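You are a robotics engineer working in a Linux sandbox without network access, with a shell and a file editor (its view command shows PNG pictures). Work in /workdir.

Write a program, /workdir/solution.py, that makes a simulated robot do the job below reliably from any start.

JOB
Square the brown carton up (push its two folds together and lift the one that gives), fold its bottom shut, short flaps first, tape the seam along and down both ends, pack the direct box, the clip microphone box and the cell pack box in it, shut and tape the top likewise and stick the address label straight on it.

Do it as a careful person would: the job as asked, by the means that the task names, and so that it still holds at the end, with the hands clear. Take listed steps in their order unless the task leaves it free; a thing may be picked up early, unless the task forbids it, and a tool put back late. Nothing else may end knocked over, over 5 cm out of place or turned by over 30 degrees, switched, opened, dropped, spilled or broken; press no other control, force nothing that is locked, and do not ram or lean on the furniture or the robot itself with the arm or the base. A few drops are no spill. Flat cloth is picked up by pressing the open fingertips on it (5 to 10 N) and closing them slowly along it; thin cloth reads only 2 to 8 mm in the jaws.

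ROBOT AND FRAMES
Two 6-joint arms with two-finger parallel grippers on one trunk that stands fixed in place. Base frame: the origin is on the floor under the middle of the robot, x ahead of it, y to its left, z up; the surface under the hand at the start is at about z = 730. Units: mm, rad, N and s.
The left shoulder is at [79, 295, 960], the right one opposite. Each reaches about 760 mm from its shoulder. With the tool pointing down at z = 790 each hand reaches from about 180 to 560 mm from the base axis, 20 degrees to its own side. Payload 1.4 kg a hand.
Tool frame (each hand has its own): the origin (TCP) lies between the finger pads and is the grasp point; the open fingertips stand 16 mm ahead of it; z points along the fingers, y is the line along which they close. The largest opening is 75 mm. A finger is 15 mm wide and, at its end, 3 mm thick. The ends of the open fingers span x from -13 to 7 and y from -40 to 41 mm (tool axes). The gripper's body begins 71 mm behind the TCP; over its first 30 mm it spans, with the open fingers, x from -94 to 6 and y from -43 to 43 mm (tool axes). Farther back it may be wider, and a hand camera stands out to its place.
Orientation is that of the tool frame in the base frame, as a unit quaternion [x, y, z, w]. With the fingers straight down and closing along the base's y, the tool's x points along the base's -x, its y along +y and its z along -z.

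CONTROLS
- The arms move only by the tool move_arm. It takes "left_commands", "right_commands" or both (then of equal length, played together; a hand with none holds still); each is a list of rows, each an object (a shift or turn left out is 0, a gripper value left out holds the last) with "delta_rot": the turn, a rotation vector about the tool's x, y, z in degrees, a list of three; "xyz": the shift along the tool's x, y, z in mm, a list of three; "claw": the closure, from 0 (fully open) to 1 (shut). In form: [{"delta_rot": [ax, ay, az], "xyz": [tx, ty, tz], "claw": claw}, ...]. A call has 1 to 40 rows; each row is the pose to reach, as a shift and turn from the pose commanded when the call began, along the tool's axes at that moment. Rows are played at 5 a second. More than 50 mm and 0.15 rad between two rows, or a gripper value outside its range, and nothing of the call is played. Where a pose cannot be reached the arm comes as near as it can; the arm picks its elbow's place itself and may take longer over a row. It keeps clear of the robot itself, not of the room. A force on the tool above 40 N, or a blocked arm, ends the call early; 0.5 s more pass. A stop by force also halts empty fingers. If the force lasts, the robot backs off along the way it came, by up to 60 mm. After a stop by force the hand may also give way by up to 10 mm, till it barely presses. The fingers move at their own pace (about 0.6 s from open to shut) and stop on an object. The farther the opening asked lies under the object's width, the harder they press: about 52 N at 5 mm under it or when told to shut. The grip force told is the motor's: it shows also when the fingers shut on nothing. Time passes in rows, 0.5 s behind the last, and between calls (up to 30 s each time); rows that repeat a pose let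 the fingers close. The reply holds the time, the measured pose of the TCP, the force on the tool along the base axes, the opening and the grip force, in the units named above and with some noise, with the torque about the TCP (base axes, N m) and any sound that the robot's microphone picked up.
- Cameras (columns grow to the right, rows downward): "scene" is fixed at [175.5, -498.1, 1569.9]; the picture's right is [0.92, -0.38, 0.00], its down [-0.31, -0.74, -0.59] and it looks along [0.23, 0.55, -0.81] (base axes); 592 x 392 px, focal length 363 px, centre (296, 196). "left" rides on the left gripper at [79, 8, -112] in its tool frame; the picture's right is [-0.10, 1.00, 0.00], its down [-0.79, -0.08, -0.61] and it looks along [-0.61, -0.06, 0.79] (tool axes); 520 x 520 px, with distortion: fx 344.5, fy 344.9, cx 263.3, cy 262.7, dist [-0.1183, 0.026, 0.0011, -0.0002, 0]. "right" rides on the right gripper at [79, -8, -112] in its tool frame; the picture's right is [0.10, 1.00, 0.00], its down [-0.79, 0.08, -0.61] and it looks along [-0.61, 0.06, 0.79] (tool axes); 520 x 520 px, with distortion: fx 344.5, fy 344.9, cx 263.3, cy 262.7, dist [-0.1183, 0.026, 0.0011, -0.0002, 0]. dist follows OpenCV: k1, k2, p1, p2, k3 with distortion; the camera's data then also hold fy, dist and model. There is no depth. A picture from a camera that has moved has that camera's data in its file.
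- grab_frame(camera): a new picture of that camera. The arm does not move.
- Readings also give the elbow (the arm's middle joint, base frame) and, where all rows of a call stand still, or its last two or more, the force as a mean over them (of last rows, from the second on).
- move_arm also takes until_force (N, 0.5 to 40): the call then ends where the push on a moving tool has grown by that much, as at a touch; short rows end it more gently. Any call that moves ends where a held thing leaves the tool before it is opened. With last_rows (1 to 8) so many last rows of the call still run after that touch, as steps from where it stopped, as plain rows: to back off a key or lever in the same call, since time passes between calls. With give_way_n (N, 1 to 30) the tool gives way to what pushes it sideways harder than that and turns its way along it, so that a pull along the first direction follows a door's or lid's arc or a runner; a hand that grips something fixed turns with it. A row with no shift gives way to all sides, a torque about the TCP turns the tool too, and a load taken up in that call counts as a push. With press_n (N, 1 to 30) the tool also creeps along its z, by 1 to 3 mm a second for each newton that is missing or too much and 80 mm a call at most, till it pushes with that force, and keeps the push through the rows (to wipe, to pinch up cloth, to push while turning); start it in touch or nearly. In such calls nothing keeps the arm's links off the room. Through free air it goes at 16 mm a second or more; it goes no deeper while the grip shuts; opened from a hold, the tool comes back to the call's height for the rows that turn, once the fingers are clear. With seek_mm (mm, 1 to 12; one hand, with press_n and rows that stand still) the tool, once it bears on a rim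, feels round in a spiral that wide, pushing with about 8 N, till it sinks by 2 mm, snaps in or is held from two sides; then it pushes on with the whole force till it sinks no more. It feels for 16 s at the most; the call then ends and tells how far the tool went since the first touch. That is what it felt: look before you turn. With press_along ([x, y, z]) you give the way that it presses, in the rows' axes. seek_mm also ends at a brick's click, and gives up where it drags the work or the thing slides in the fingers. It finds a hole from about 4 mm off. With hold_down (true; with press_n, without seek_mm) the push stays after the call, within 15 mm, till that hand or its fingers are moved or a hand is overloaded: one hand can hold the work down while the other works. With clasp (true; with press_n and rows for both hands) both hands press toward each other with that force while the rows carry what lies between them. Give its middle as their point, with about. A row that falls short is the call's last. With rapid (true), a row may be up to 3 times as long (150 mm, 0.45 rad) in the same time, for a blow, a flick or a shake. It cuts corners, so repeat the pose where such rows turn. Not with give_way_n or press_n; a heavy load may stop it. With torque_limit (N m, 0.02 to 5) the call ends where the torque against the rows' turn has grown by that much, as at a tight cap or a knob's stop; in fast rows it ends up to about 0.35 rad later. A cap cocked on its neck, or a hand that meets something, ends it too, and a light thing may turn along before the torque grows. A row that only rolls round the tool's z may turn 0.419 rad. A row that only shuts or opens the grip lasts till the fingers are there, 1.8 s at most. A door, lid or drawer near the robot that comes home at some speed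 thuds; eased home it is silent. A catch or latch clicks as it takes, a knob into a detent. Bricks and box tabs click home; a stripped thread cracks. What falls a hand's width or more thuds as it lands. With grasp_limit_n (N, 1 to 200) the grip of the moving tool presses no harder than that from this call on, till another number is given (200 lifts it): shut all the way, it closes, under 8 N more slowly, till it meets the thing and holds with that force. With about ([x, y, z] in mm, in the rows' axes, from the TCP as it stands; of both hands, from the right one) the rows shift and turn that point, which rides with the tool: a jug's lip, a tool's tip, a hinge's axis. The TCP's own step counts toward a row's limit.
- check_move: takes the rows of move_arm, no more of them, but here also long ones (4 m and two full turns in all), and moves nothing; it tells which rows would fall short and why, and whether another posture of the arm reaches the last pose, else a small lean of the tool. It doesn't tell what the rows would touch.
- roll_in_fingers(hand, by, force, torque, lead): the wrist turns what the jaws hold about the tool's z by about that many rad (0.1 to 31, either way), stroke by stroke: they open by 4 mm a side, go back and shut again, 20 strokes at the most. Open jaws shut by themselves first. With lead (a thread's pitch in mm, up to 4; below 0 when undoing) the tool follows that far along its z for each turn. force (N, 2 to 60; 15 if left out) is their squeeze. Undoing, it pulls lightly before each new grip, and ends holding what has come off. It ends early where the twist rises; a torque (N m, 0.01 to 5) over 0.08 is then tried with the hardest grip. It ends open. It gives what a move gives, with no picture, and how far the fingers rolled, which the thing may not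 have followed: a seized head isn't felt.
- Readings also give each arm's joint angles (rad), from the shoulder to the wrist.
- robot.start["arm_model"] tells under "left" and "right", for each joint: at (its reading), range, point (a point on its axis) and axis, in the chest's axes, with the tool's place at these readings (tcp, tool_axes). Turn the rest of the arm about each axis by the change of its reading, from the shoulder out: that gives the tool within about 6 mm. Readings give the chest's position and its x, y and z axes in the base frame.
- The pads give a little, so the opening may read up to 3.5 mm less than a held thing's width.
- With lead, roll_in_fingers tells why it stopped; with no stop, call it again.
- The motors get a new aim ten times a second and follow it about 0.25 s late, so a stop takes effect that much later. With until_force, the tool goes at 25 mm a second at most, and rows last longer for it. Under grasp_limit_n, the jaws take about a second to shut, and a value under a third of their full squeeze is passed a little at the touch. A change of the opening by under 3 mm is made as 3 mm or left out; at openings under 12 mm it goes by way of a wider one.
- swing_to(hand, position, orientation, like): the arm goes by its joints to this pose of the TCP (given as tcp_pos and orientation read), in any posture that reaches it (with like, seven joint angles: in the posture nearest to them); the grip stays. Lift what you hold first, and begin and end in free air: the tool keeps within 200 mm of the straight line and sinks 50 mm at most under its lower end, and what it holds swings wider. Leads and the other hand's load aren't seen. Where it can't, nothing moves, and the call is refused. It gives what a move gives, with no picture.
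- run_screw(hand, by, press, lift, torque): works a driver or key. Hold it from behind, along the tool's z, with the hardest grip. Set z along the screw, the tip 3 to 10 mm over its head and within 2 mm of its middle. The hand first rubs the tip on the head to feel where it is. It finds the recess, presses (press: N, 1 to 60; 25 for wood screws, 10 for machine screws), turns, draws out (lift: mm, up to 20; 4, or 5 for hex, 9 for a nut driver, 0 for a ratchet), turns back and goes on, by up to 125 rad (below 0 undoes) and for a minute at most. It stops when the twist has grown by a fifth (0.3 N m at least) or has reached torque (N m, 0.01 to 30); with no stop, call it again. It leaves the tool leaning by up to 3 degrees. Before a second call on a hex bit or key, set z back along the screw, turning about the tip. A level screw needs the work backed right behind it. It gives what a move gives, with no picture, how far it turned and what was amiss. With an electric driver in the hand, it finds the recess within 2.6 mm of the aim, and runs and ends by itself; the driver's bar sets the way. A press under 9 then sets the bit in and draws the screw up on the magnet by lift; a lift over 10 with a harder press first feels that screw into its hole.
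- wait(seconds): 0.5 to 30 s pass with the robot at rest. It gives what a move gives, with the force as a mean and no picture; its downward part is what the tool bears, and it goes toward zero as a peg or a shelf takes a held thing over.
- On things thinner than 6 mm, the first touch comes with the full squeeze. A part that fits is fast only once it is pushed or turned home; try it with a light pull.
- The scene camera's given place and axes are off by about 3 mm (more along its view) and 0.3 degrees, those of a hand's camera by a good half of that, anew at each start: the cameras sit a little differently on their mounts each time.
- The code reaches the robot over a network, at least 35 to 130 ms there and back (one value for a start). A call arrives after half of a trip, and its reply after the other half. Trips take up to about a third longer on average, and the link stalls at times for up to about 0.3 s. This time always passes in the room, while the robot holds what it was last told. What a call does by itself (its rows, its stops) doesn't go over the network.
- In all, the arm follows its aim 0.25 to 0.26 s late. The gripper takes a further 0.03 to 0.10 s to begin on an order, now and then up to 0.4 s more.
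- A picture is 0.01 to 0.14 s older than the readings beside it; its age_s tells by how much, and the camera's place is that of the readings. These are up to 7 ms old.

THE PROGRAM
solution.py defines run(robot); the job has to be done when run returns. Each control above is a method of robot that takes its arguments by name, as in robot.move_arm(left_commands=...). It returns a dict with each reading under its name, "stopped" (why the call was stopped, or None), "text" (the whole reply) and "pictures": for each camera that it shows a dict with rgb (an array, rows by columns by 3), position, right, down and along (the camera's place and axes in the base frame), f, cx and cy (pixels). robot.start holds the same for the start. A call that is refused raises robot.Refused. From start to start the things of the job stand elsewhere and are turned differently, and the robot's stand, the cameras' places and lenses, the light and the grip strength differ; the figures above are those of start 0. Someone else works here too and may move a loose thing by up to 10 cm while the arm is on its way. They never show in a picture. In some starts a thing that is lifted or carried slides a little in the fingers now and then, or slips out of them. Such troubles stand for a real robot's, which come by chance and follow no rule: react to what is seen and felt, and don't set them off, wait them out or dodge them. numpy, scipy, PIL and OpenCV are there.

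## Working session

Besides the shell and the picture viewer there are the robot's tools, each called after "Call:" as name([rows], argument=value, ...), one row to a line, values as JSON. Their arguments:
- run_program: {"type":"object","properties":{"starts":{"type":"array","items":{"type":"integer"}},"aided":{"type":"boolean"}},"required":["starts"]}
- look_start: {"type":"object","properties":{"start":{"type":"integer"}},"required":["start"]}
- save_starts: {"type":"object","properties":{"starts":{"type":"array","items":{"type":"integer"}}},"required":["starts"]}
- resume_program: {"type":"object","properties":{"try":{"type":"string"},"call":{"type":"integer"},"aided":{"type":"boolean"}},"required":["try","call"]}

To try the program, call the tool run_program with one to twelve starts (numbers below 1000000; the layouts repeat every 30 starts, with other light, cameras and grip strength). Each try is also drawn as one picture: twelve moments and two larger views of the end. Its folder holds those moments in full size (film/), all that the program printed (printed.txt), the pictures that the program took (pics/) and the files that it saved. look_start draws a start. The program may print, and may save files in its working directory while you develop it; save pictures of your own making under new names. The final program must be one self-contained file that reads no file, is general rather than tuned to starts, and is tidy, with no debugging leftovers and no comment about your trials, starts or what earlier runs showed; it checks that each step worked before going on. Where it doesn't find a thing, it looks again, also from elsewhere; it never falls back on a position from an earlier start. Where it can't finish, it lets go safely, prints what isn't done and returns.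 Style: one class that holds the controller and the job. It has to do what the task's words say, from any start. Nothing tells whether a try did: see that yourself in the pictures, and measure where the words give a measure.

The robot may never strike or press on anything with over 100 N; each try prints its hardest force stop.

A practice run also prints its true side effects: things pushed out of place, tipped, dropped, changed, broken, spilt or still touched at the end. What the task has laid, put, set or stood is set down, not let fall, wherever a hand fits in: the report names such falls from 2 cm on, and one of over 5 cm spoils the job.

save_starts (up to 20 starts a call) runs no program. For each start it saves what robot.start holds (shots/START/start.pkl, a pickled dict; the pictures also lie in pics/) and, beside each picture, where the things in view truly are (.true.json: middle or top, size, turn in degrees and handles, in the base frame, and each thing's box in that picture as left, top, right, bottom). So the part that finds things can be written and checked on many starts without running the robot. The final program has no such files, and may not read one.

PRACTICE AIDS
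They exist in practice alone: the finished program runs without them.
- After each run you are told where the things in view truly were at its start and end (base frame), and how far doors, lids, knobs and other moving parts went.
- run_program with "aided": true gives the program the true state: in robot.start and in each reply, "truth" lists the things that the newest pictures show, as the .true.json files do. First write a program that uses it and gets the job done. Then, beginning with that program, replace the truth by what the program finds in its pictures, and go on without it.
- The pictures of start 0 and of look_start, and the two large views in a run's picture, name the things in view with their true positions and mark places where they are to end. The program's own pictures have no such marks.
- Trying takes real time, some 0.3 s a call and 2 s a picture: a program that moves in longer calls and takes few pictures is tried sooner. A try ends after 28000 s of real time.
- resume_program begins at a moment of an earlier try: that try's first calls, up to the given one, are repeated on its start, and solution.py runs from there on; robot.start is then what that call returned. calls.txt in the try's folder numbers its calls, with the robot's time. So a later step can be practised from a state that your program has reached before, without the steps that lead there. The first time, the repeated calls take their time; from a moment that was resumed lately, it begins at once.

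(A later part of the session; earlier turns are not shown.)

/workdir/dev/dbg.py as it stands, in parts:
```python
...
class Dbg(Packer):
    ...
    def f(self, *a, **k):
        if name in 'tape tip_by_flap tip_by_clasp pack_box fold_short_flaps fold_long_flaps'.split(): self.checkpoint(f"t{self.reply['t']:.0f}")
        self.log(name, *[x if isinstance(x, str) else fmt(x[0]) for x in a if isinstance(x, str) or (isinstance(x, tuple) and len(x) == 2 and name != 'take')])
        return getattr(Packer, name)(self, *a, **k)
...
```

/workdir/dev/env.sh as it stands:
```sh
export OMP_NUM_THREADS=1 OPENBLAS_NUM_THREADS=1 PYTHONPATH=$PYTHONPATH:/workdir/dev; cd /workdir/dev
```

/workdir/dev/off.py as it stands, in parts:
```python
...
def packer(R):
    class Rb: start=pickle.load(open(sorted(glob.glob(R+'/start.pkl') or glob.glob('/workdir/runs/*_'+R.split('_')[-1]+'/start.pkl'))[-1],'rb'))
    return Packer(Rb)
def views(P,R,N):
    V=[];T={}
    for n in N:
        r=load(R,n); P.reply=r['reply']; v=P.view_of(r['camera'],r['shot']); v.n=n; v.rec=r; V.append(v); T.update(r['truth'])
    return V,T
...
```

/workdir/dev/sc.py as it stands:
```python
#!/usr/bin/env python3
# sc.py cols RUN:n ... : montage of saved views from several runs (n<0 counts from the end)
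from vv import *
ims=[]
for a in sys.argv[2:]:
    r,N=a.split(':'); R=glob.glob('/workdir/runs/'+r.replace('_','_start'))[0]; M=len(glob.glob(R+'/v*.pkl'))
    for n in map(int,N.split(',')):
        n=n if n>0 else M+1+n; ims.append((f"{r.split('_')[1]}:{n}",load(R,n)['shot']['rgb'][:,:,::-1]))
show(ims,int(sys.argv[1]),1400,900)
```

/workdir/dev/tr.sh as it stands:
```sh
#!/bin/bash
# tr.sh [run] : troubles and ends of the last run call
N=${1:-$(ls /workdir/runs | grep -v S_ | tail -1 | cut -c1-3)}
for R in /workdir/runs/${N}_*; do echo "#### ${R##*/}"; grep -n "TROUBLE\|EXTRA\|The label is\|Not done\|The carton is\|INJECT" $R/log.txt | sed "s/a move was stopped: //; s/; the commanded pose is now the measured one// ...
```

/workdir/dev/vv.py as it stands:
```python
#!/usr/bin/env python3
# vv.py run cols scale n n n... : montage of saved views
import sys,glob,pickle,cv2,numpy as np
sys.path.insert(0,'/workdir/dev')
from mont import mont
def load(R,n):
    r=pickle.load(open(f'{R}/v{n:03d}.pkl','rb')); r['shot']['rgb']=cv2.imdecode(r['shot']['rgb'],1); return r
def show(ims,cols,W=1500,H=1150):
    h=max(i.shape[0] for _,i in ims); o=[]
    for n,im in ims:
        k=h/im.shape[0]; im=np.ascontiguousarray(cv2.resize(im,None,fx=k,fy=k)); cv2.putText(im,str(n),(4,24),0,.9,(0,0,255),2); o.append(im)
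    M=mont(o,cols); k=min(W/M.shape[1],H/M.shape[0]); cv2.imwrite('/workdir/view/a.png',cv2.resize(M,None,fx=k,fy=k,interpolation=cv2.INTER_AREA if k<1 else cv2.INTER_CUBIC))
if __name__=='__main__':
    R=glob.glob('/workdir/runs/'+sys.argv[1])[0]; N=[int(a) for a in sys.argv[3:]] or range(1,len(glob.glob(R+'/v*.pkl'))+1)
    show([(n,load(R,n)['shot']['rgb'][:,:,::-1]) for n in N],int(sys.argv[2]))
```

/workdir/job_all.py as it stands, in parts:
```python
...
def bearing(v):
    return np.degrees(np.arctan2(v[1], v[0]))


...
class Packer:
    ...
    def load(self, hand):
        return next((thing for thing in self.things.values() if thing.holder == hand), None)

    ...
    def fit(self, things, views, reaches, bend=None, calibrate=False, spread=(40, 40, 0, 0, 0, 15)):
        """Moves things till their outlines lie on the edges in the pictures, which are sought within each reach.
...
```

Call:
run_program(starts=[52,30,42,53,54,56], aided=true)

```text
start 52: the program ran to its end; ended at 1513 s after 914 calls; force stops 1, the hardest at 40 N; side effects: none; picture: runs/086_start52/film.png
truly, at the start (base frame, mm): direct box middle [651.0, 64.0, 748.0], turned 40.0 degrees; brown carton inside top [517.0, -229.0, 803.0], turned -106.0 degrees; clip microphone box middle [478.0, 1.0, 746.0], turned 48.0 degrees; cell pack box middle [713.0, -89.0, 745.0], turned -90.0 degrees; address label middle [770.0, 62.0, 805.0], turned -115.0 degrees; brown carton front bottom flap middle [477.0, -217.0, 732.0], turned to 0.0 degrees (shut 90.0, open 0.0); brown carton left bottom flap middle [489.0, -189.0, 738.0], turned to 0.0 degrees (shut 90.0, open 0.0); brown carton back bottom flap middle [439.0, -352.0, 741.0], turned to 0.0 degrees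 (shut 90.0, open 0.0); brown carton left wall middle [568.0, -212.0, 738.0], turned to 2.0 degrees (shut 90.0, open 0.0); brown carton back wall middle [522.0, -375.0, 741.0], turned to 178.0 degrees (shut 90.0, open 0.0); brown carton left top flap middle [647.0, -234.0, 738.0], turned to 0.0 degrees (shut 90.0, open 0.0); brown carton front top flap middle [643.0, -264.0, 732.0], turned to 0.0 degrees (shut 90.0, open 0.0); brown carton back top flap middle [605.0, -399.0, 741.0], turned to 0.0 degrees (shut 90.0, open 0.0)
truly, at the end (base frame, mm): brown carton middle [525.0, -105.0, 782.0], turned -88.0 degrees; address label middle [418.0, -119.0, 835.0], turned -177.0 degrees
truly, parts that move: brown carton front bottom flap turns from 90 (shut) to 0 (open) degrees: 0 at the start, 0 to 90.3 on the way, 90 at the end; brown carton left bottom flap turns from 90 (shut) to 0 (open) degrees: 0 at the start, 0 to 148.7 on the way, 89.7 at the end; brown carton back bottom flap turns from 90 (shut) to 0 (open) degrees: 0 at the start, -1.8 to 90.3 on the way, 90 at the end; brown carton left wall turns from 90 (shut) to 0 (open) degrees: 2 at the start, 2 to 135 on the way, 88.4 at the end; brown carton back wall turns from 90 (shut) to 0 (open) degrees: 178 at the start, 45 to 178 on the way, 91.6 at the end; brown carton left top flap turns from 90 (shut) to 0 (open) degrees: 0 at the start, -72.5 to 141.2 on the way, 89.9 at the end; brown carton front top flap turns from 90 (shut) to 0 (open) degrees: 0 at the start, -2.3 to 90.4 on the way, 90.3 at the end; brown carton back top flap turns from 90 (shut) to 0 (open) degrees: 0 at the start, 0 to 90.3 on the way, 90.3 at the end

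start 30: the program ran to its end; ended at 1089 s after 601 calls; force stops 0; side effects: none; picture: runs/086_start30/film.png
truly, at the start (base frame, mm): brown carton middle [420.0, -101.0, 732.0], turned -88.0 degrees; direct box middle [346.0, 303.0, 748.0], turned -24.0 degrees; brown carton inside top [375.0, -103.0, 803.0], turned -88.0 degrees; clip microphone box middle [342.0, 172.0, 746.0], turned -60.0 degrees; cell pack box middle [452.0, 90.0, 745.0], turned -5.0 degrees; address label middle [499.0, 265.0, 805.0], turned -63.0 degrees; label feeder middle [533.0, 282.0, 767.0], turned -63.0 degrees; brown carton left bottom flap middle [336.0, -74.0, 738.0], turned to 0.0 degrees (shut 90.0, open 0.0); brown carton front bottom flap middle [333.0, -104.0, 732.0], turned to 0.0 degrees (shut 90.0, open 0.0); brown carton left wall middle [419.0, -71.0, 738.0], turned to 2.0 degrees (shut 90.0, open 0.0); brown carton back bottom flap middle [337.0, -244.0, 741.0], turned to 0.0 degrees (shut 90.0, open 0.0); brown carton left top flap middle [501.0, -69.0, 738.0], turned to 0.0 degrees (shut 90.0, open 0.0); brown carton back wall middle [424.0, -241.0, 741.0], turned to 178.0 degrees (shut 90.0, open 0.0); brown carton front top flap middle [506.0, -99.0, 732.0], turned to 0.0 degrees (shut 90.0, open 0.0); brown carton back top flap middle [510.0, -239.0, 741.0], turned to 0.0 degrees (shut 90.0, open 0.0)
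truly, at the end (base frame, mm): brown carton middle [482.0, -138.0, 782.0], turned -96.0 degrees; address label middle [373.0, -134.0, 835.0], turned 176.0 degrees
truly, parts that move: brown carton left bottom flap turns from 90 (shut) to 0 (open) degrees: 0 at the start, 0 to 148 on the way, 89.7 at the end; brown carton front bottom flap turns from 90 (shut) to 0 (open) degrees: 0 at the start, 0 to 90.3 on the way, 90 at the end; brown carton left wall turns from 90 (shut) to 0 (open) degrees: 2 at the start, 2 to 135 on the way, 87.3 at the end; brown carton back bottom flap turns from 90 (shut) to 0 (open) degrees: 0 at the start, -1.4 to 90.3 on the way, 90 at the end; brown carton left top flap turns from 90 (shut) to 0 (open) degrees: 0 at the start, -72.4 to 146.3 on the way, 90 at the end; brown carton back wall turns from 90 (shut) to 0 (open) degrees: 178 at the start, 45 to 178 on the way, 92.7 at the end; brown carton front top flap turns from 90 (shut) to 0 (open) degrees: 0 at the start, -1.5 to 90.3 on the way, 90.3 at the end; brown carton back top flap turns from 90 (shut) to 0 (open) degrees: 0 at the start, 0 to 90.3 on the way, 90.3 at the end

start 42: the program ran to its end; ended at 1158 s after 676 calls; force stops 0; side effects: none; picture: runs/086_start42/film.png
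truly, at the start (base frame, mm): direct box middle [403.0, 186.0, 748.0], turned 135.0 degrees; brown carton inside top [286.0, -177.0, 803.0], turned -83.0 degrees; clip microphone box middle [284.0, 18.0, 746.0], turned 63.0 degrees; cell pack box middle [593.0, -21.0, 745.0], turned 50.0 degrees; address label middle [514.0, 127.0, 805.0], turned -106.0 degrees; brown carton back wall middle [348.0, -311.0, 741.0], turned to 178.0 degrees (shut 90.0, open 0.0); brown carton back bottom flap middle [262.0, -321.0, 741.0], turned to 0.0 degrees (shut 90.0, open 0.0); brown carton left wall middle [327.0, -142.0, 738.0], turned to 2.0 degrees (shut 90.0, open 0.0); brown carton front bottom flap middle [245.0, -182.0, 732.0], turned to 0.0 degrees (shut 90.0, open 0.0); brown carton left bottom flap middle [245.0, -152.0, 738.0], turned to 0.0 degrees (shut 90.0, open 0.0); brown carton back top flap middle [434.0, -300.0, 741.0], turned to 0.0 degrees (shut 90.0, open 0.0); brown carton front top flap middle [416.0, -161.0, 732.0], turned to 0.0 degrees (shut 90.0, open 0.0); brown carton left top flap middle [409.0, -132.0, 738.0], turned to 0.0 degrees (shut 90.0, open 0.0); blue tape gun middle [403.0, -539.0, 759.0], turned -4.0 degrees
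truly, at the end (base frame, mm): address label middle [529.0, 193.0, 805.0], turned -139.0 degrees
truly, parts that move: brown carton back wall turns from 90 (shut) to 0 (open) degrees: 178 at the start, 45 to 178 on the way, 92.7 at the end; brown carton back bottom flap turns from 90 (shut) to 0 (open) degrees: 0 at the start, -1.4 to 90.3 on the way, 90 at the end; brown carton left wall turns from 90 (shut) to 0 (open) degrees: 2 at the start, 2 to 135 on the way, 87.3 at the end; brown carton front bottom flap turns from 90 (shut) to 0 (open) degrees: 0 at the start, 0 to 90.3 on the way, 90 at the end; brown carton left bottom flap turns from 90 (shut) to 0 (open) degrees: 0 at the start, 0 to 149 on the way, 89.7 at the end; brown carton back top flap turns from 90 (shut) to 0 (open) degrees: 0 at the start, -0.3 to 90.3 on the way, 90.3 at the end; brown carton front top flap turns from 90 (shut) to 0 (open) degrees: 0 at the start, -1.5 to 90.4 on the way, 90.4 at the end; brown carton left top flap turns from 90 (shut) to 0 (open) degrees: 0 at the start, -72.1 to 147.1 on the way, 90 at the end

start 53: the program ran to its end; ended at 1117 s after 618 calls; force stops 0; side effects: none; picture: runs/086_start53/film.png
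truly, at the start (base frame, mm): direct box middle [405.0, 66.0, 748.0], turned -151.0 degrees; brown carton inside top [272.0, -251.0, 803.0], turned -61.0 degrees; clip microphone box middle [378.0, -36.0, 746.0], turned -171.0 degrees; cell pack box middle [556.0, -94.0, 745.0], turned 5.0 degrees; address label middle [539.0, 66.0, 805.0], turned -123.0 degrees; brown carton back wall middle [379.0, -352.0, 741.0], turned to 178.0 degrees (shut 90.0, open 0.0); brown carton back bottom flap middle [303.0, -394.0, 741.0], turned to 0.0 degrees (shut 90.0, open 0.0); brown carton back top flap middle [454.0, -311.0, 741.0], turned to 0.0 degrees (shut 90.0, open 0.0); brown carton front bottom flap middle [236.0, -271.0, 732.0], turned to 0.0 degrees (shut 90.0, open 0.0); brown carton left wall middle [297.0, -203.0, 738.0], turned to 2.0 degrees (shut 90.0, open 0.0); brown carton left bottom flap middle [225.0, -243.0, 738.0], turned to 0.0 degrees (shut 90.0, open 0.0); brown carton front top flap middle [387.0, -188.0, 732.0], turned to 0.0 degrees (shut 90.0, open 0.0); brown carton left top flap middle [369.0, -164.0, 738.0], turned to 0.0 degrees (shut 90.0, open 0.0); blue tape gun middle [429.0, -614.0, 759.0], turned 21.0 degrees; carton leaflet middle [744.0, -405.0, 863.0], turned -87.0 degrees
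truly, at the end (base frame, mm): address label middle [554.0, 112.0, 805.0], turned -147.0 degrees
truly, parts that move: brown carton back wall turns from 90 (shut) to 0 (open) degrees: 178 at the start, 45 to 178 on the way, 92.6 at the end; brown carton back bottom flap turns from 90 (shut) to 0 (open) degrees: 0 at the start, -1.4 to 90.4 on the way, 90.1 at the end; brown carton back top flap turns from 90 (shut) to 0 (open) degrees: 0 at the start, -0.4 to 90.3 on the way, 89.8 at the end; brown carton front bottom flap turns from 90 (shut) to 0 (open) degrees: 0 at the start, -0.4 to 90.4 on the way, 90 at the end; brown carton left wall turns from 90 (shut) to 0 (open) degrees: 2 at the start, 2 to 135 on the way, 87.4 at the end; brown carton left bottom flap turns from 90 (shut) to 0 (open) degrees: 0 at the start, 0 to 148.8 on the way, 89.7 at the end; brown carton front top flap turns from 90 (shut) to 0 (open) degrees: 0 at the start, -1.5 to 89.9 on the way, 89.9 at the end; brown carton left top flap turns from 90 (shut) to 0 (open) degrees: 0 at the start, -73.6 to 145.7 on the way, 89.7 at the end

start 54: the program ran to its end; ended at 1195 s after 699 calls; force stops 0; side effects: none; picture: runs/086_start54/film.png
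truly, at the start (base frame, mm): direct box middle [474.0, 73.0, 748.0], turned -100.0 degrees; brown carton inside top [444.0, -314.0, 803.0], turned -106.0 degrees; clip microphone box middle [369.0, -133.0, 746.0], turned -138.0 degrees; cell pack box middle [483.0, -44.0, 745.0], turned -140.0 degrees; address label middle [683.0, -33.0, 805.0], turned -101.0 degrees; brown carton front bottom flap middle [404.0, -302.0, 732.0], turned to 0.0 degrees (shut 90.0, open 0.0); brown carton left bottom flap middle [416.0, -275.0, 738.0], turned to 0.0 degrees (shut 90.0, open 0.0); brown carton back bottom flap middle [364.0, -437.0, 741.0], turned to 0.0 degrees (shut 90.0, open 0.0); brown carton left wall middle [495.0, -298.0, 738.0], turned to 2.0 degrees (shut 90.0, open 0.0); brown carton back wall middle [447.0, -461.0, 741.0], turned to 178.0 degrees (shut 90.0, open 0.0); brown carton left top flap middle [574.0, -321.0, 738.0], turned to 0.0 degrees (shut 90.0, open 0.0); brown carton front top flap middle [570.0, -351.0, 732.0], turned to 0.0 degrees (shut 90.0, open 0.0); brown carton back top flap middle [530.0, -485.0, 741.0], turned to 0.0 degrees (shut 90.0, open 0.0)
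truly, at the end (base frame, mm): brown carton middle [491.0, -129.0, 782.0], turned -94.0 degrees; address label middle [382.0, -125.0, 835.0], turned 176.0 degrees
truly, parts that move: brown carton front bottom flap turns from 90 (shut) to 0 (open) degrees: 0 at the start, 0 to 90.3 on the way, 90 at the end; brown carton left bottom flap turns from 90 (shut) to 0 (open) degrees: 0 at the start, 0 to 148.1 on the way, 89.7 at the end; brown carton back bottom flap turns from 90 (shut) to 0 (open) degrees: 0 at the start, -1.5 to 90.3 on the way, 90 at the end; brown carton left wall turns from 90 (shut) to 0 (open) degrees: 2 at the start, 2 to 135 on the way, 87.2 at the end; brown carton back wall turns from 90 (shut) to 0 (open) degrees: 178 at the start, 45 to 178 on the way, 92.8 at the end; brown carton left top flap turns from 90 (shut) to 0 (open) degrees: 0 at the start, -70.2 to 145.6 on the way, 90 at the end; brown carton front top flap turns from 90 (shut) to 0 (open) degrees: 0 at the start, -1.4 to 90.4 on the way, 90.3 at the end; brown carton back top flap turns from 90 (shut) to 0 (open) degrees: 0 at the start, -0.5 to 90.3 on the way, 90.3 at the end

start 56: the program ran to its end; ended at 1142 s after 650 calls; force stops 0; side effects: none; picture: runs/086_start56/film.png
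truly, at the start (base frame, mm): direct box middle [537.0, 230.0, 748.0], turned 113.0 degrees; brown carton inside top [499.0, -73.0, 803.0], turned -150.0 degrees; clip microphone box middle [434.0, 133.0, 746.0], turned 83.0 degrees; cell pack box middle [343.0, 98.0, 745.0], turned 126.0 degrees; address label middle [621.0, 104.0, 805.0], turned -90.0 degrees; brown carton back bottom flap middle [357.0, -108.0, 741.0], turned to 0.0 degrees (shut 90.0, open 0.0); brown carton back wall middle [400.0, -182.0, 741.0], turned to 178.0 degrees (shut 90.0, open 0.0); brown carton front bottom flap middle [478.0, -37.0, 732.0], turned to 0.0 degrees (shut 90.0, open 0.0); brown carton back top flap middle [443.0, -257.0, 741.0], turned to 0.0 degrees (shut 90.0, open 0.0); brown carton left bottom flap middle [506.0, -26.0, 738.0], turned to 0.0 degrees (shut 90.0, open 0.0); brown carton left wall middle [547.0, -97.0, 738.0], turned to 2.0 degrees (shut 90.0, open 0.0); brown carton front top flap middle [564.0, -187.0, 732.0], turned to 0.0 degrees (shut 90.0, open 0.0); brown carton left top flap middle [588.0, -168.0, 738.0], turned to 0.0 degrees (shut 90.0, open 0.0); blue tape gun middle [462.0, -472.0, 759.0], turned 10.0 degrees; label feeder middle [659.0, 104.0, 767.0], turned -90.0 degrees
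truly, at the end (base frame, mm): brown carton middle [503.0, -107.0, 782.0], turned -92.0 degrees; address label middle [394.0, -111.0, 835.0], turned 177.0 degrees
truly, parts that move: brown carton back bottom flap turns from 90 (shut) to 0 (open) degrees: 0 at the start, -1.4 to 90.3 on the way, 90 at the end; brown carton back wall turns from 90 (shut) to 0 (open) degrees: 178 at the start, 45 to 178 on the way, 92.8 at the end; brown carton front bottom flap turns from 90 (shut) to 0 (open) degrees: 0 at the start, 0 to 90.3 on the way, 90 at the end; brown carton back top flap turns from 90 (shut) to 0 (open) degrees: 0 at the start, 0 to 90.3 on the way, 90.2 at the end; brown carton left bottom flap turns from 90 (shut) to 0 (open) degrees: 0 at the start, 0 to 147.8 on the way, 89.7 at the end; brown carton left wall turns from 90 (shut) to 0 (open) degrees: 2 at the start, 2 to 135 on the way, 87.2 at the end; brown carton front top flap turns from 90 (shut) to 0 (open) degrees: 0 at the start, -1.5 to 90.4 on the way, 90.3 at the end; brown carton left top flap turns from 90 (shut) to 0 (open) degrees: 0 at the start, -73.7 to 146.1 on the way, 90 at the end
```

```bash
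cd /workdir; W=200 dev/tr.sh 086
```

```text
#### 086_start30
119:The label is 2 degrees off the line of the seam.
125:The carton is packed, shut, taped and labelled.
#### 086_start42
126:[1039] TROUBLE there is no label on the feeder [label, pick_label]
134:[1053] TROUBLE there is no label on the feeder [label, pick_label]
143:[1065] TROUBLE there is no label on the feeder [label, pick_label]
152:[1077] TROUBLE there is no label on the feeder [label, pick_label]
160:[1090] TROUBLE there is no label on the feeder [label, pick_label]
168:[1102] TROUBLE there is no label on the feeder [label, pick_label]
177:[1114] TROUBLE there is no label on the feeder [label, pick_label]
185:[1127] TROUBLE there is no label on the feeder [label, pick_label]
192:Not done: stick the label on.
#### 086_start52
7:[135] TROUBLE the fingers have missed the gun [prepare, ready_gun, carry_gun, take]
16:[166] TROUBLE stopped in row 8 (right hand): the force on the tool passed its limit at 40 N  [prepare, ready_gun, fetch_gun, tow, drag, play, move, play]
33:[247] TROUBLE there is no place for the gun [prepare, ready_gun]
163:[1060] TROUBLE stopped in row 11 (left hand): the held thing left the tool [pack, park_boxes, <genexpr>, park, transfer, set_down, travel, follow, play]
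219:The label is 0 degrees off the line of the seam.
229:The carton is packed, shut, taped and labelled.
#### 086_start53
117:[1017] TROUBLE there is no label on the feeder [label, pick_label]
125:[1031] TROUBLE there is no label on the feeder [label, pick_label]
132:[1044] TROUBLE there is no label on the feeder [label, pick_label]
139:[1056] TROUBLE there is no label on the feeder [label, pick_label]
146:[1069] TROUBLE there is no label on the feeder [label, pick_label]
153:[1082] TROUBLE there is no label on the feeder [label, pick_label]
160:[1095] TROUBLE there is no label on the feeder [label, pick_label]
167:[1108] TROUBLE there is no label on the feeder [label, pick_label]
170:Not done: stick the label on.
#### 086_start54
148:The label is 0 degrees off the line of the seam.
155:The carton is packed, shut, taped and labelled.
#### 086_start56
133:The label is 0 degrees off the line of the seam.
140:The carton is packed, shut, taped and labelled.
```

```bash
. /workdir/dev/env.sh; grep -n "feeder" ../runs/086_start42/log.txt | head -8 | cut -c1-150; sed -n 118,127p ../runs/086_start42/log.txt | cut -c1-150;  grep -n "see feeder" ../runs/086_start53/log.txt | head -4 | cut -c1-150; python3 - <<'E'
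from off import *
for s in (42,53):
    R=f'/workdir/runs/086_start{s}'; last=None
    for n in range(1,len(glob.glob(R+'/v*.pkl'))+1):
        r=load(R,n); t=r['truth'].get('label feeder')
        if t and (last is None or np.linalg.norm(np.array(t['centre'])-last)>3):
            last=np.array(t['centre']); f=r['things'].get('feeder'); print(s,n,r['reply']['t'],r['where'][-4:],t['centre'],t['yaw'],f and (f.p.round(),round(bearing(f.R[:,0]))))
E
```

```text
125:[1039]  see feeder s174,l175 NO m0.53 d0.8 (548 116 768) e(-6 -48 0) 32 tilt0
126:[1039] TROUBLE there is no label on the feeder ['label', 'f', 'pick_label']
127:Trying to stick the label on: there is no label on the feeder.
133:[1053]  see feeder s182,l183 NO m0.53 d0.8 (548 116 768) e(-6 -48 0) 32 tilt0
134:[1053] TROUBLE there is no label on the feeder ['label', 'f', 'pick_label']
135:Trying to stick the label on: there is no label on the feeder.
139:[1060]  see feeder s188 ok m0.44 d3.8 (550 159 768)
142:[1065]  see feeder s190,l191 NO m0.53 d0.8 (548 116 768) e(-6 -48 0) 32 tilt0
[985]  grip gun v168 m0.70 d4.8 by(0 0 0) 0deg (433 125 905) e(-2 3 -3)
[1015] set_down right (419 -565 759)
[1025]  grip gun v169 m0.95 d3.6 by(0 0 0) 0deg (419 -565 790) e(-4 -2 1)
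[1031]  see carton s172 ok m0.94 d1.0 (433 -102 783) y1 s87 e(-2 -1 1)(0 0 0) a87 b?/?/?/? t?/90/?/?
[1031] == 7 stick the label on cpu49
[1034]  see carton s173 ok m0.94 d1.0 (433 -102 783) y2 s87
[1034] pick_label
[1039]  see feeder s174,l175 NO m0.53 d0.8 (548 116 768) e(-6 -48 0) 32 tilt0
[1039] TROUBLE there is no label on the feeder ['label', 'f', 'pick_label']
Trying to stick the label on: there is no label on the feeder.
116:[1017]  see feeder s160,l161 NO m0.65 d0.7 (568 47 768) e(-6 -33 0) 24 tilt0
122:[1025]  see feeder s166 ok m0.70 d2.2 (572 82 768)
42 2 11.0 ['attempt', 'run', 'survey', 'survey_views'] [550.0, 116.0, 767.0] -106.0 None
42 119 702.9 ['f', 'bend_flaps_out', 'look', 'glance'] [554.0, 164.0, 767.0] -139.0 (array([548., 116., 768.]), -107)
53 2 11.2 ['attempt', 'run', 'survey', 'survey_views'] [571.0, 45.0, 767.0] -123.0 None
53 107 671.3 ['f', 'bend_flaps_out', 'look', 'glance'] [574.0, 81.0, 767.0] -147.0 (array([568.,  47., 768.]), -123)
```

```bash
. /workdir/dev/env.sh; python3 - <<'E'
from off import *
for s,a,b in ((42,108,121),(53,98,109)):
    R=f'/workdir/runs/086_start{s}'
    for n in range(a,b):
        r=load(R,n); t=r['truth'].get('label feeder'); print(s,n,r['camera'][0],r['reply']['t'],r['where'][-4:],t and t['centre'])
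E
grep -n "slide\|bend_fl" ../runs/086_start42/log.txt; tail -2 ../runs/086_start42/log.txt | cut -c1-200; tail -2 ../runs/086_start53/log.txt | cut -c1-200
```

```text
42 108 l 669.2 ['pack', 'bring', 'look', 'glance'] None
42 109 r 669.2 ['pack', 'bring', 'look', 'glance'] None
42 110 s 672.0 ['slide', 'clasp', 'approach', 'glance'] None
42 111 l 672.0 ['slide', 'clasp', 'approach', 'glance'] None
42 112 r 672.0 ['slide', 'clasp', 'approach', 'glance'] None
42 113 s 681.0 ['pack', 'bring', 'look', 'glance'] None
42 114 l 681.0 ['pack', 'bring', 'look', 'glance'] None
42 115 r 681.0 ['pack', 'bring', 'look', 'glance'] None
42 116 s 688.7 ['f', 'bend_flaps_out', 'approach', 'glance'] None
42 117 l 688.7 ['f', 'bend_flaps_out', 'approach', 'glance'] None
42 118 r 688.7 ['f', 'bend_flaps_out', 'approach', 'glance'] None
42 119 s 702.9 ['f', 'bend_flaps_out', 'look', 'glance'] [554.0, 164.0, 767.0]
42 120 l 702.9 ['f', 'bend_flaps_out', 'look', 'glance'] [554.0, 164.0, 767.0]
53 98 s 639.6 ['slide', 'clasp', 'approach', 'glance'] None
53 99 l 639.6 ['slide', 'clasp', 'approach', 'glance'] None
53 100 r 639.6 ['slide', 'clasp', 'approach', 'glance'] None
53 101 s 649.5 ['pack', 'bring', 'look', 'glance'] None
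53 102 l 649.5 ['pack', 'bring', 'look', 'glance'] None
53 103 r 649.5 ['pack', 'bring', 'look', 'glance'] None
53 104 s 656.9 ['f', 'bend_flaps_out', 'approach', 'glance'] None
53 105 l 656.9 ['f', 'bend_flaps_out', 'approach', 'glance'] None
53 106 r 656.9 ['f', 'bend_flaps_out', 'approach', 'glance'] None
53 107 s 671.3 ['f', 'bend_flaps_out', 'look', 'glance'] [574.0, 81.0, 767.0]
53 108 l 671.3 ['f', 'bend_flaps_out', 'look', 'glance'] [574.0, 81.0, 767.0]
68:[646] slide (387 63 730)
71:[669] slide (387 63 730)
74:[681] bend_flaps_out
100:[836] slide (428 -104 730)
[1158] end cpu59 {'tape': '(428 -104 3)', 'pack': '(387 63 0)', 'square': '(386 -220 -14)'}
{'centre': [529.0, 193.0, 805.0], 'yaw': -139.0, 'tilt': 0, 'foot_top_z': [804.0, 806.0]}
[1117] end cpu53 {'tape': '(423 -110 -1)', 'pack': '(410 3 4)', 'square': '(369 -172 0)'}
{'centre': [554.0, 112.0, 805.0], 'yaw': -147.0, 'tilt': 0, 'foot_top_z': [804.0, 806.0]}
```

```bash
cd /workdir; sed -n 95,294p src/f_carton.py
```

```text
                self.rest('left')
            self.overfold(foot, Y, 95, 135, 12)
        for seconds, tolerance in ((25, 4.5), (30, 6), (None, 9)):
            shear = self.look('carton', [10] + [2] * 8).shape[SHEAR]
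            if abs(shear - 90) < tolerance:
                return
            if seconds:
                c, Y = self.frame()
                foot = level(c, TABLE + 4) - (100 - 70 * cos(shear)) * Y[:, 1]
                self.travel('right', in_notch(foot, Y, shear + 1, 35)[0], FOLD_WIDTH['right'])
                self.move({'right': in_notch(foot, Y, shear + 1, 5)[0]}, step=10)
                self.overfold(foot, Y, shear + 1, *((135, seconds) if shear < 90 else (140 - shear, 2)))
        raise RuntimeError('the carton is not square')

    # ------------------------------------------------------------------------------- turning and sliding it

    def open_end(self):
        """Where the flaps that point up, or toward the robot, begin in the carton's shape."""
        return BOTTOM if self.turns in (LYING, INVERTED) else TOP

    def tip_by_flap(self, place):
        """Stands the lying tube on its far end at a place, by the upper flap of its near end."""
        self.rest('left')
        self.approach('carton', lambda: {'right': at_fork(*self.frame(), 0, 58, -35, 5)}, {'right': 45})
        (c, Y), foot = self.frame(), STANDING[self.turns + 1] - TABLE
        self.move({'right': at_fork(c, Y, 0, 58, 28, 5)}, step=10, hold=1)
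        self.move({'right': [at_fork(hinged_at(c, Y, foot, a), Y, a, 58, 28, min(5 + 1.3 * a, 18))
                             for a in (4, 10, 17, 24, 32)]}, step=12, hold=1)
        start = hinged_at(c, Y, foot, 32)
        self.move({'right': [at_fork(start, Y, 32, 58, 28, low) for low in np.linspace(14, 0, 5)]},
                  width={'right': np.linspace(37, 0, 5)}, hold=3, grasp_limit_n=15)
        if self.reply['right_width'] < 1:
            raise RuntimeError('the flap is not between the fingers')
        way = []
        for share in np.linspace(0, 1, 8)[1:]:
            tipped = 32 + 58 * share
            middle, heading = blend((start, Y), place, min(1, 1.5 * share))
            height = hinged_at(c, Y, foot, tipped)[2] + 10 * min(1, 4 * share)
            way.append(at_fork(level(middle, height), heading, tipped, 90 - tipped, 28))
        self.move({'right': way}, hold=1)
        self.move({'right': at_fork(level(place[0], TABLE + foot + 1), place[1], 90, 0, 28)}, step=4, hold=1)
        self.grip('right', 30)
        self.set_carton(self.turns + 1, *place, self.things['carton'].shape)
        p, R = self.aimed('right')
        self.move({'right': (p + 52 * UP, place[1] @ ry(-20) @ place[1].T @ R)}, step=15, hold=1)
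        self.rest('right')

    def clasping(self, hand, point, Y, pitch, force, out=0):
        """The aim for a hand that presses the carton's end wall beside a point of its middle plane."""
        inward = -SIDE[hand] * Y[:, 1]
        pose = astride(hand, point, Y, pitch, CLASP_LEAN, out - FLEX * force)
        return self.pushing(hand, pose, (point - 104 * inward, force * (inward + 0.05 * UP)))

    def clasp_point(self, c, Y):
        return level(c, CLASP[self.turns][1]) + CLASP[self.turns][0] * Y[:, 0]

    def clasp(self, force):
        """Takes the carton between the hands."""
        pitch = CLASP[self.turns][2]

        def before(hand, out, up):
            c, Y = self.frame()
            return astride(hand, self.clasp_point(c, Y) + Y @ vec(-0.3 * out, 0, up), Y, pitch, CLASP_LEAN, out)

        self.approach('carton', lambda: {hand: before(hand, 22, 80) for hand in HANDS}, dict.fromkeys(HANDS, WIDEST))
        self.move_both(before, (16, 0))
        self.move_both(before, (3, 0), step=10)
        self.move_both(self.clasping, (self.clasp_point(*self.frame()), self.frame()[1], pitch, force), step=6, hold=1)

    def tip_by_clasp(self, place):
        """Lays the standing carton down away from the robot, with its middle at a place.

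        The hands turn it most of the way in the air. It comes down while it goes forward, so that the table
        drags its lower edge the way it has to turn.
        """
        self.clasp(10)
        (c, Y), end = self.frame(), level(place[0], TABLE + 118)
        start, way = self.clasp_point(c, Y), []
        for tipped in np.linspace(0, 72, 13):
            point, heading = blend((start, Y), (end - 50 * place[1][:, 0], place[1]), tipped / 72)
            height = TABLE + (start[2] - TABLE) * cos(tipped) + 118 * sin(tipped) + min(18, 3 * tipped)
            way.append((level(point, height), heading, CLASP[self.turns][2] - tipped, 10))
        Y = place[1]
        way += [(end + Y @ vec(x, 0, z), Y, -10, 10) for x, z in ((-30, 34), (-12, 14))]
        self.move_both(self.clasping, *way, step=12, hold=1)
        self.move_both(self.clasping, (end, Y, -10, 10), step=5, hold=1)
        self.move_both(self.clasping, (end, Y, -10, 0), step=6)
        self.set_carton((self.turns + 1) % 4, *place, self.things['carton'].shape)
        self.move_both(self.clasping, (end + 10 * UP, Y, 0, 0, 25), (end + 70 * UP, Y, 10, 0, 40), step=15)

    def slide(self, place):
        """Slides the squared carton to a place."""
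        self.clasp(8)
        pitch, end, Y = CLASP[self.turns][2], self.clasp_point(*place), place[1]
        self.move_both(self.clasping, (end, Y, pitch, 8), step=15, hold=1)
        self.move_both(self.clasping, (end, Y, pitch, 0), step=6)
        self.set_carton(self.turns, *place, self.things['carton'].shape)
        self.move_both(self.clasping, (end, Y, pitch, 0, 16), (end + Y @ vec(-7, 0, 80), Y, pitch, 0, 22))

    def bring(self, station):
        """Sees to it that the carton stands well for the work at a station."""
        place = self.stations[station]
        for _ in range(4):
            self.look('carton')
            c, Y = self.frame()
            near = np.linalg.norm((c - place[0])[:2]) < 8 and angle_between(Y, place[1]) < 3
            if near or self.comfort(station, c, Y) > min(self.comfort(station, *place) - 4, 8):
                return
            self.slide(place)
        raise RuntimeError('the carton does not come to its place')

    def turn_to(self, turns):
        """Tips the carton away from the robot till it stands on the wanted end."""
        c, Y = self.stations['tape']
        while self.turns != turns:
            if self.comfort('turn', *self.frame()) < -8:
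                self.slide((c, Y))
            if self.turns in STANDING:
                self.tip_by_clasp((c + 15 * Y[:, 0], Y))
            else:
                self.tip_by_flap((c, Y))
            self.find_carton()

    # ------------------------------------------------------------------------------------------------ flaps

    def folding(self, contact):
        """A function that gives a hand's aim for pushing a flap with a force."""
        c, Y = self.frame()

        def aim(hand, angle, force=0, radius=56, out=0, up=0):
            pose, point, way = contact(hand, c + up * UP, Y, angle, radius, out)
            return self.pushing(hand, pose, (point, force * way))
        return aim

    def lagging(self, contact, angle):
        """How far the hand that is the farther behind has stayed short of a flap's place at an angle."""
        touches = {hand: contact(hand, *self.frame(), angle) for hand in HANDS}
        return max((point - compose(self.pose(hand), compose(invert(pose), (point, pose[1])))[0]) @ way
                   for hand, (pose, point, way) in touches.items())

    def set_flaps(self, first, angle):
        shape = self.things['carton'].shape.copy()
        shape[first:first + 2] = angle
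        self.things['carton'].shape = shape

    def fold_short_flaps(self):
        """Folds the short flaps far in and holds them there, so that they spring back no farther than level."""
        first = self.open_end()
        angle = self.things['carton'].shape[first:first + 2].min()
        start = (0, 0, 35, 65) if angle < -10 else (min(angle, 55), 0, 56, 25)
        self.approach('carton', lambda: {hand: self.folding(on_short_flap)(hand, *start) for hand in HANDS},
                      dict.fromkeys(HANDS, 0))
        aim = self.folding(on_short_flap)
        self.move_both(aim, *[(0, 2, 40, 15)] * bool(angle < -10), (start[0], 1), step=10, hold=1)
        self.move_both(aim, *[(a, min(5, 2 + a / 4)) for a in np.linspace(start[0], 145, 20)[1:]], step=10, hold=2)
        self.dwell(20)
        lag = self.lagging(on_short_flap, 145)
        self.move_both(aim, *zip(np.linspace(130, 55, 6)), step=20)
        self.set_flaps(first, 85 if lag < 16 else 50)
        self.move({hand: shifted(self.aimed(hand), self.frame()[1] @ vec(0, 50 * SIDE[hand], 65)) for hand in HANDS})
        if lag > 16:
            raise RuntimeError('a short flap does not go in')

    def fold_long_flaps(self):
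        """Folds the long flaps shut and holds them there; they then stay more than half way down."""
        first = self.open_end()
        self.approach('carton', lambda: {hand: self.folding(on_long_flap)(hand, 0, 0, 56, 30, 25) for hand in HANDS},
                      dict.fromkeys(HANDS, 0))
        aim = self.folding(on_long_flap)
        self.move_both(aim, (0, 0, 56, 18))
        self.move_both(aim, (0, 0, 56, 2), step=8, hold=1)
        for angles in (range(6, 43, 6), range(46, 96, 7)):
            self.move_both(aim, *[(a, min(6, 1 + a / 4)) for a in angles], step=10, hold=2)
            if self.lagging(on_long_flap, angles[-1]) > 14:
                self.move_both(aim, *zip(np.linspace(angles[-1], 0, 5)), (0, 0, 56, 18), (0, 0, 56, 30, 25), step=15)
                self.set_flaps(first, 70)
                raise RuntimeError('a long flap catches on a short one')
        self.dwell(15)
        c, Y = self.frame()

        def leaving(hand, x, y, z):
            return tip_at(c + Y @ vec(SIDE[hand] * x, SIDE[hand] * y, z), Y @ sideways(hand, 52, 8))

        self.move_both(leaving, (28, 15, 110), step=10)
        self.set_flaps(first + 2, 53)
        self.move_both(leaving, (0, 110, 125))

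    def bend_flaps_out(self):
        """Bends the short flaps of the top outward, to make room for the hand."""
        self.approach('carton', lambda: {hand: self.folding(inside_short_flap)(hand, 0, 0, 55, 22, 45) for hand in HANDS},
                      dict.fromkeys(HANDS, 50))
        aim = self.folding(inside_short_flap)
        self.move_both(aim, (0, 0, 55, 22))
        self.move_both(aim, (0, 0, 55, 2), step=8)
        self.move_both(aim, *[(a, min(4, 1 + a / 5)) for a in np.linspace(5, 75, 8)], step=10, hold=3)
        self.move_both(aim, *zip(np.linspace(65, 25, 5)), (25, 0, 100, 10, 20), step=15)
        self.set_flaps(TOP, -37)
        self.rest('right')
        if self.look('carton', [1] * 5 + [12, 12, 3, 3]).shape[TOP:TOP + 2].max() > -15:
            raise RuntimeError('a short flap is still in the way')
```

```bash
. /workdir/dev/env.sh; python3 sc.py 3 086_42:107,110,113,116,119 086_53:98,101,104,107
```

```text
(no output)
```

View /workdir/view/a.png

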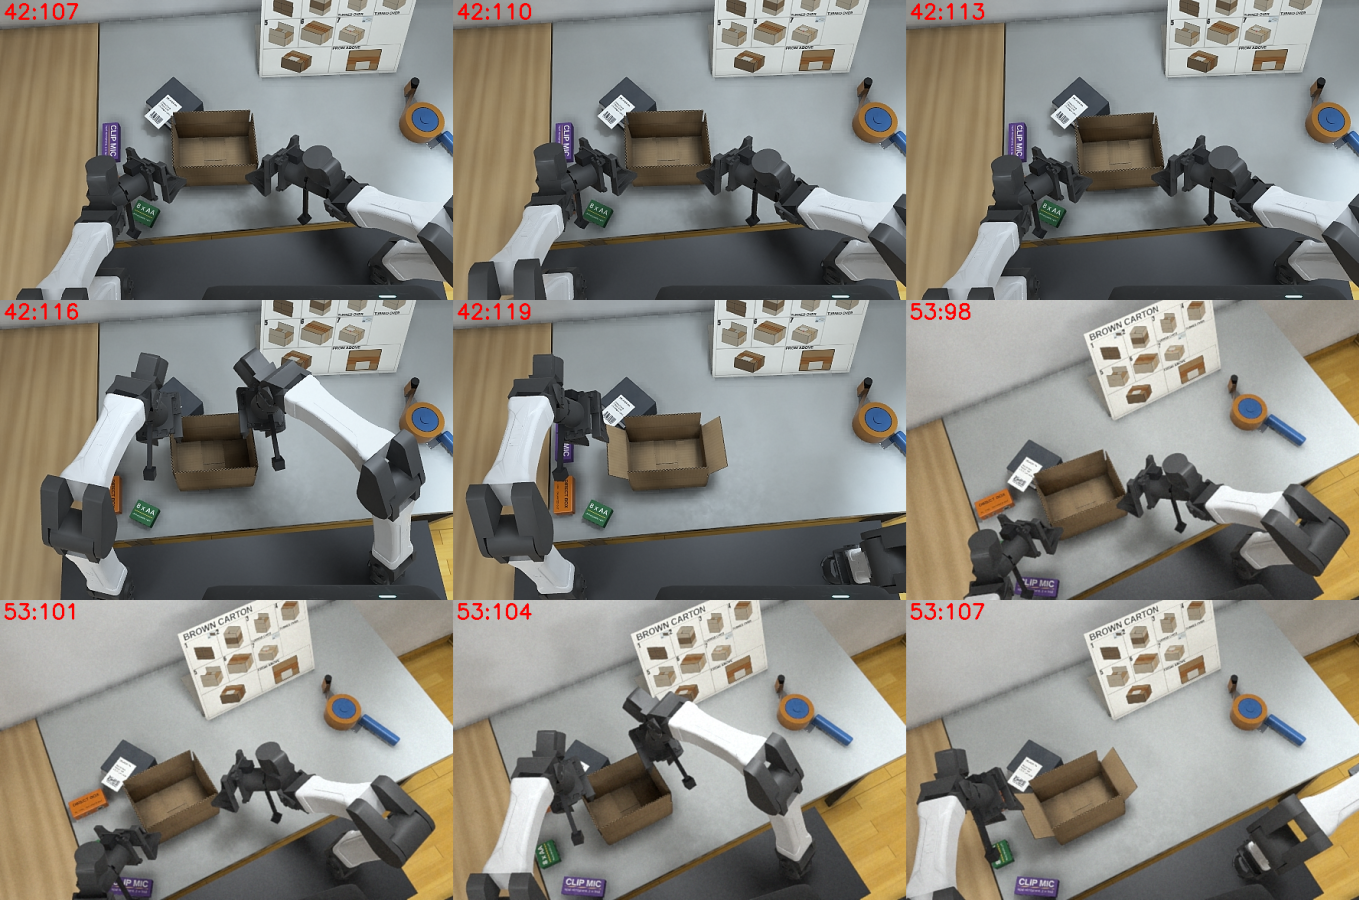

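```bash
. /workdir/dev/env.sh; python3 - <<'E'
from off import *
for s,a,b in ((42,55,108),(53,50,99)):
    R=f'/workdir/runs/086_start{s}'; o=[]
    for n in range(a,b):
        r=load(R,n)
        if r['camera']!='scene': continue
        f=r['things']['feeder']; P=packer(R); P.error=r['error']; P.things=r['things']; V,T=views(P,R,[n]); g=copy.copy(f); P.fit([g],V,(18,9,4))
        o.append(f"{n}:{r['reply']['t']:.0f}:{r['where'][-3] if r['where'][-3]!='f' else r['where'][-2]}:{np.linalg.norm(g.p-f.p):.0f}/{g.match:.1f}")
    print(s,' '.join(o))
E
```

```text
42 56:258:move_flat_carton:1/0.7 59:264:seat_in_folds:2/0.8 62:341:square:1/0.8 64:347:tip_by_flap:1/0.8 66:370:turn_to:1/0.8 67:370:bring:1/0.8 68:382:fold_short_flaps:0/0.0 71:413:bring:1/0.6 74:418:fold_long_flaps:1/0.6 77:451:tape:1/0.7 79:459:look:1/0.8 80:463:take:1/0.8 84:482:hold_flaps:1/0.7 90:585:set_down:1/0.8 92:585:shut:1/0.8 93:597:clasp:1/0.8 96:613:turn_to:0/0.2 99:624:tip_by_flap:1/0.8 101:646:turn_to:1/0.8 102:646:run:1/0.8 103:646:bring:1/0.8 104:658:clasp:1/0.8 107:669:bring:11/0.1
53 50:298:square:0/0.5 52:304:tip_by_flap:0/0.8 54:327:turn_to:0/0.7 55:327:bring:0/0.7 56:339:fold_short_flaps:1/0.3 59:370:bring:0/0.0 62:376:fold_long_flaps:1/0.3 65:410:tape:0/0.6 67:419:look:0/0.7 68:422:take:0/0.7 72:445:hold_flaps:0/0.0 78:551:set_down:0/0.7 80:551:shut:0/0.7 81:563:clasp:0/0.8 84:580:turn_to:0/0.6 87:591:tip_by_flap:0/0.8 89:613:turn_to:0/0.7 90:613:run:0/0.7 91:613:bring:0/0.7 92:625:clasp:0/0.7 95:636:bring:15/0.2 98:640:clasp:12/0.2
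```

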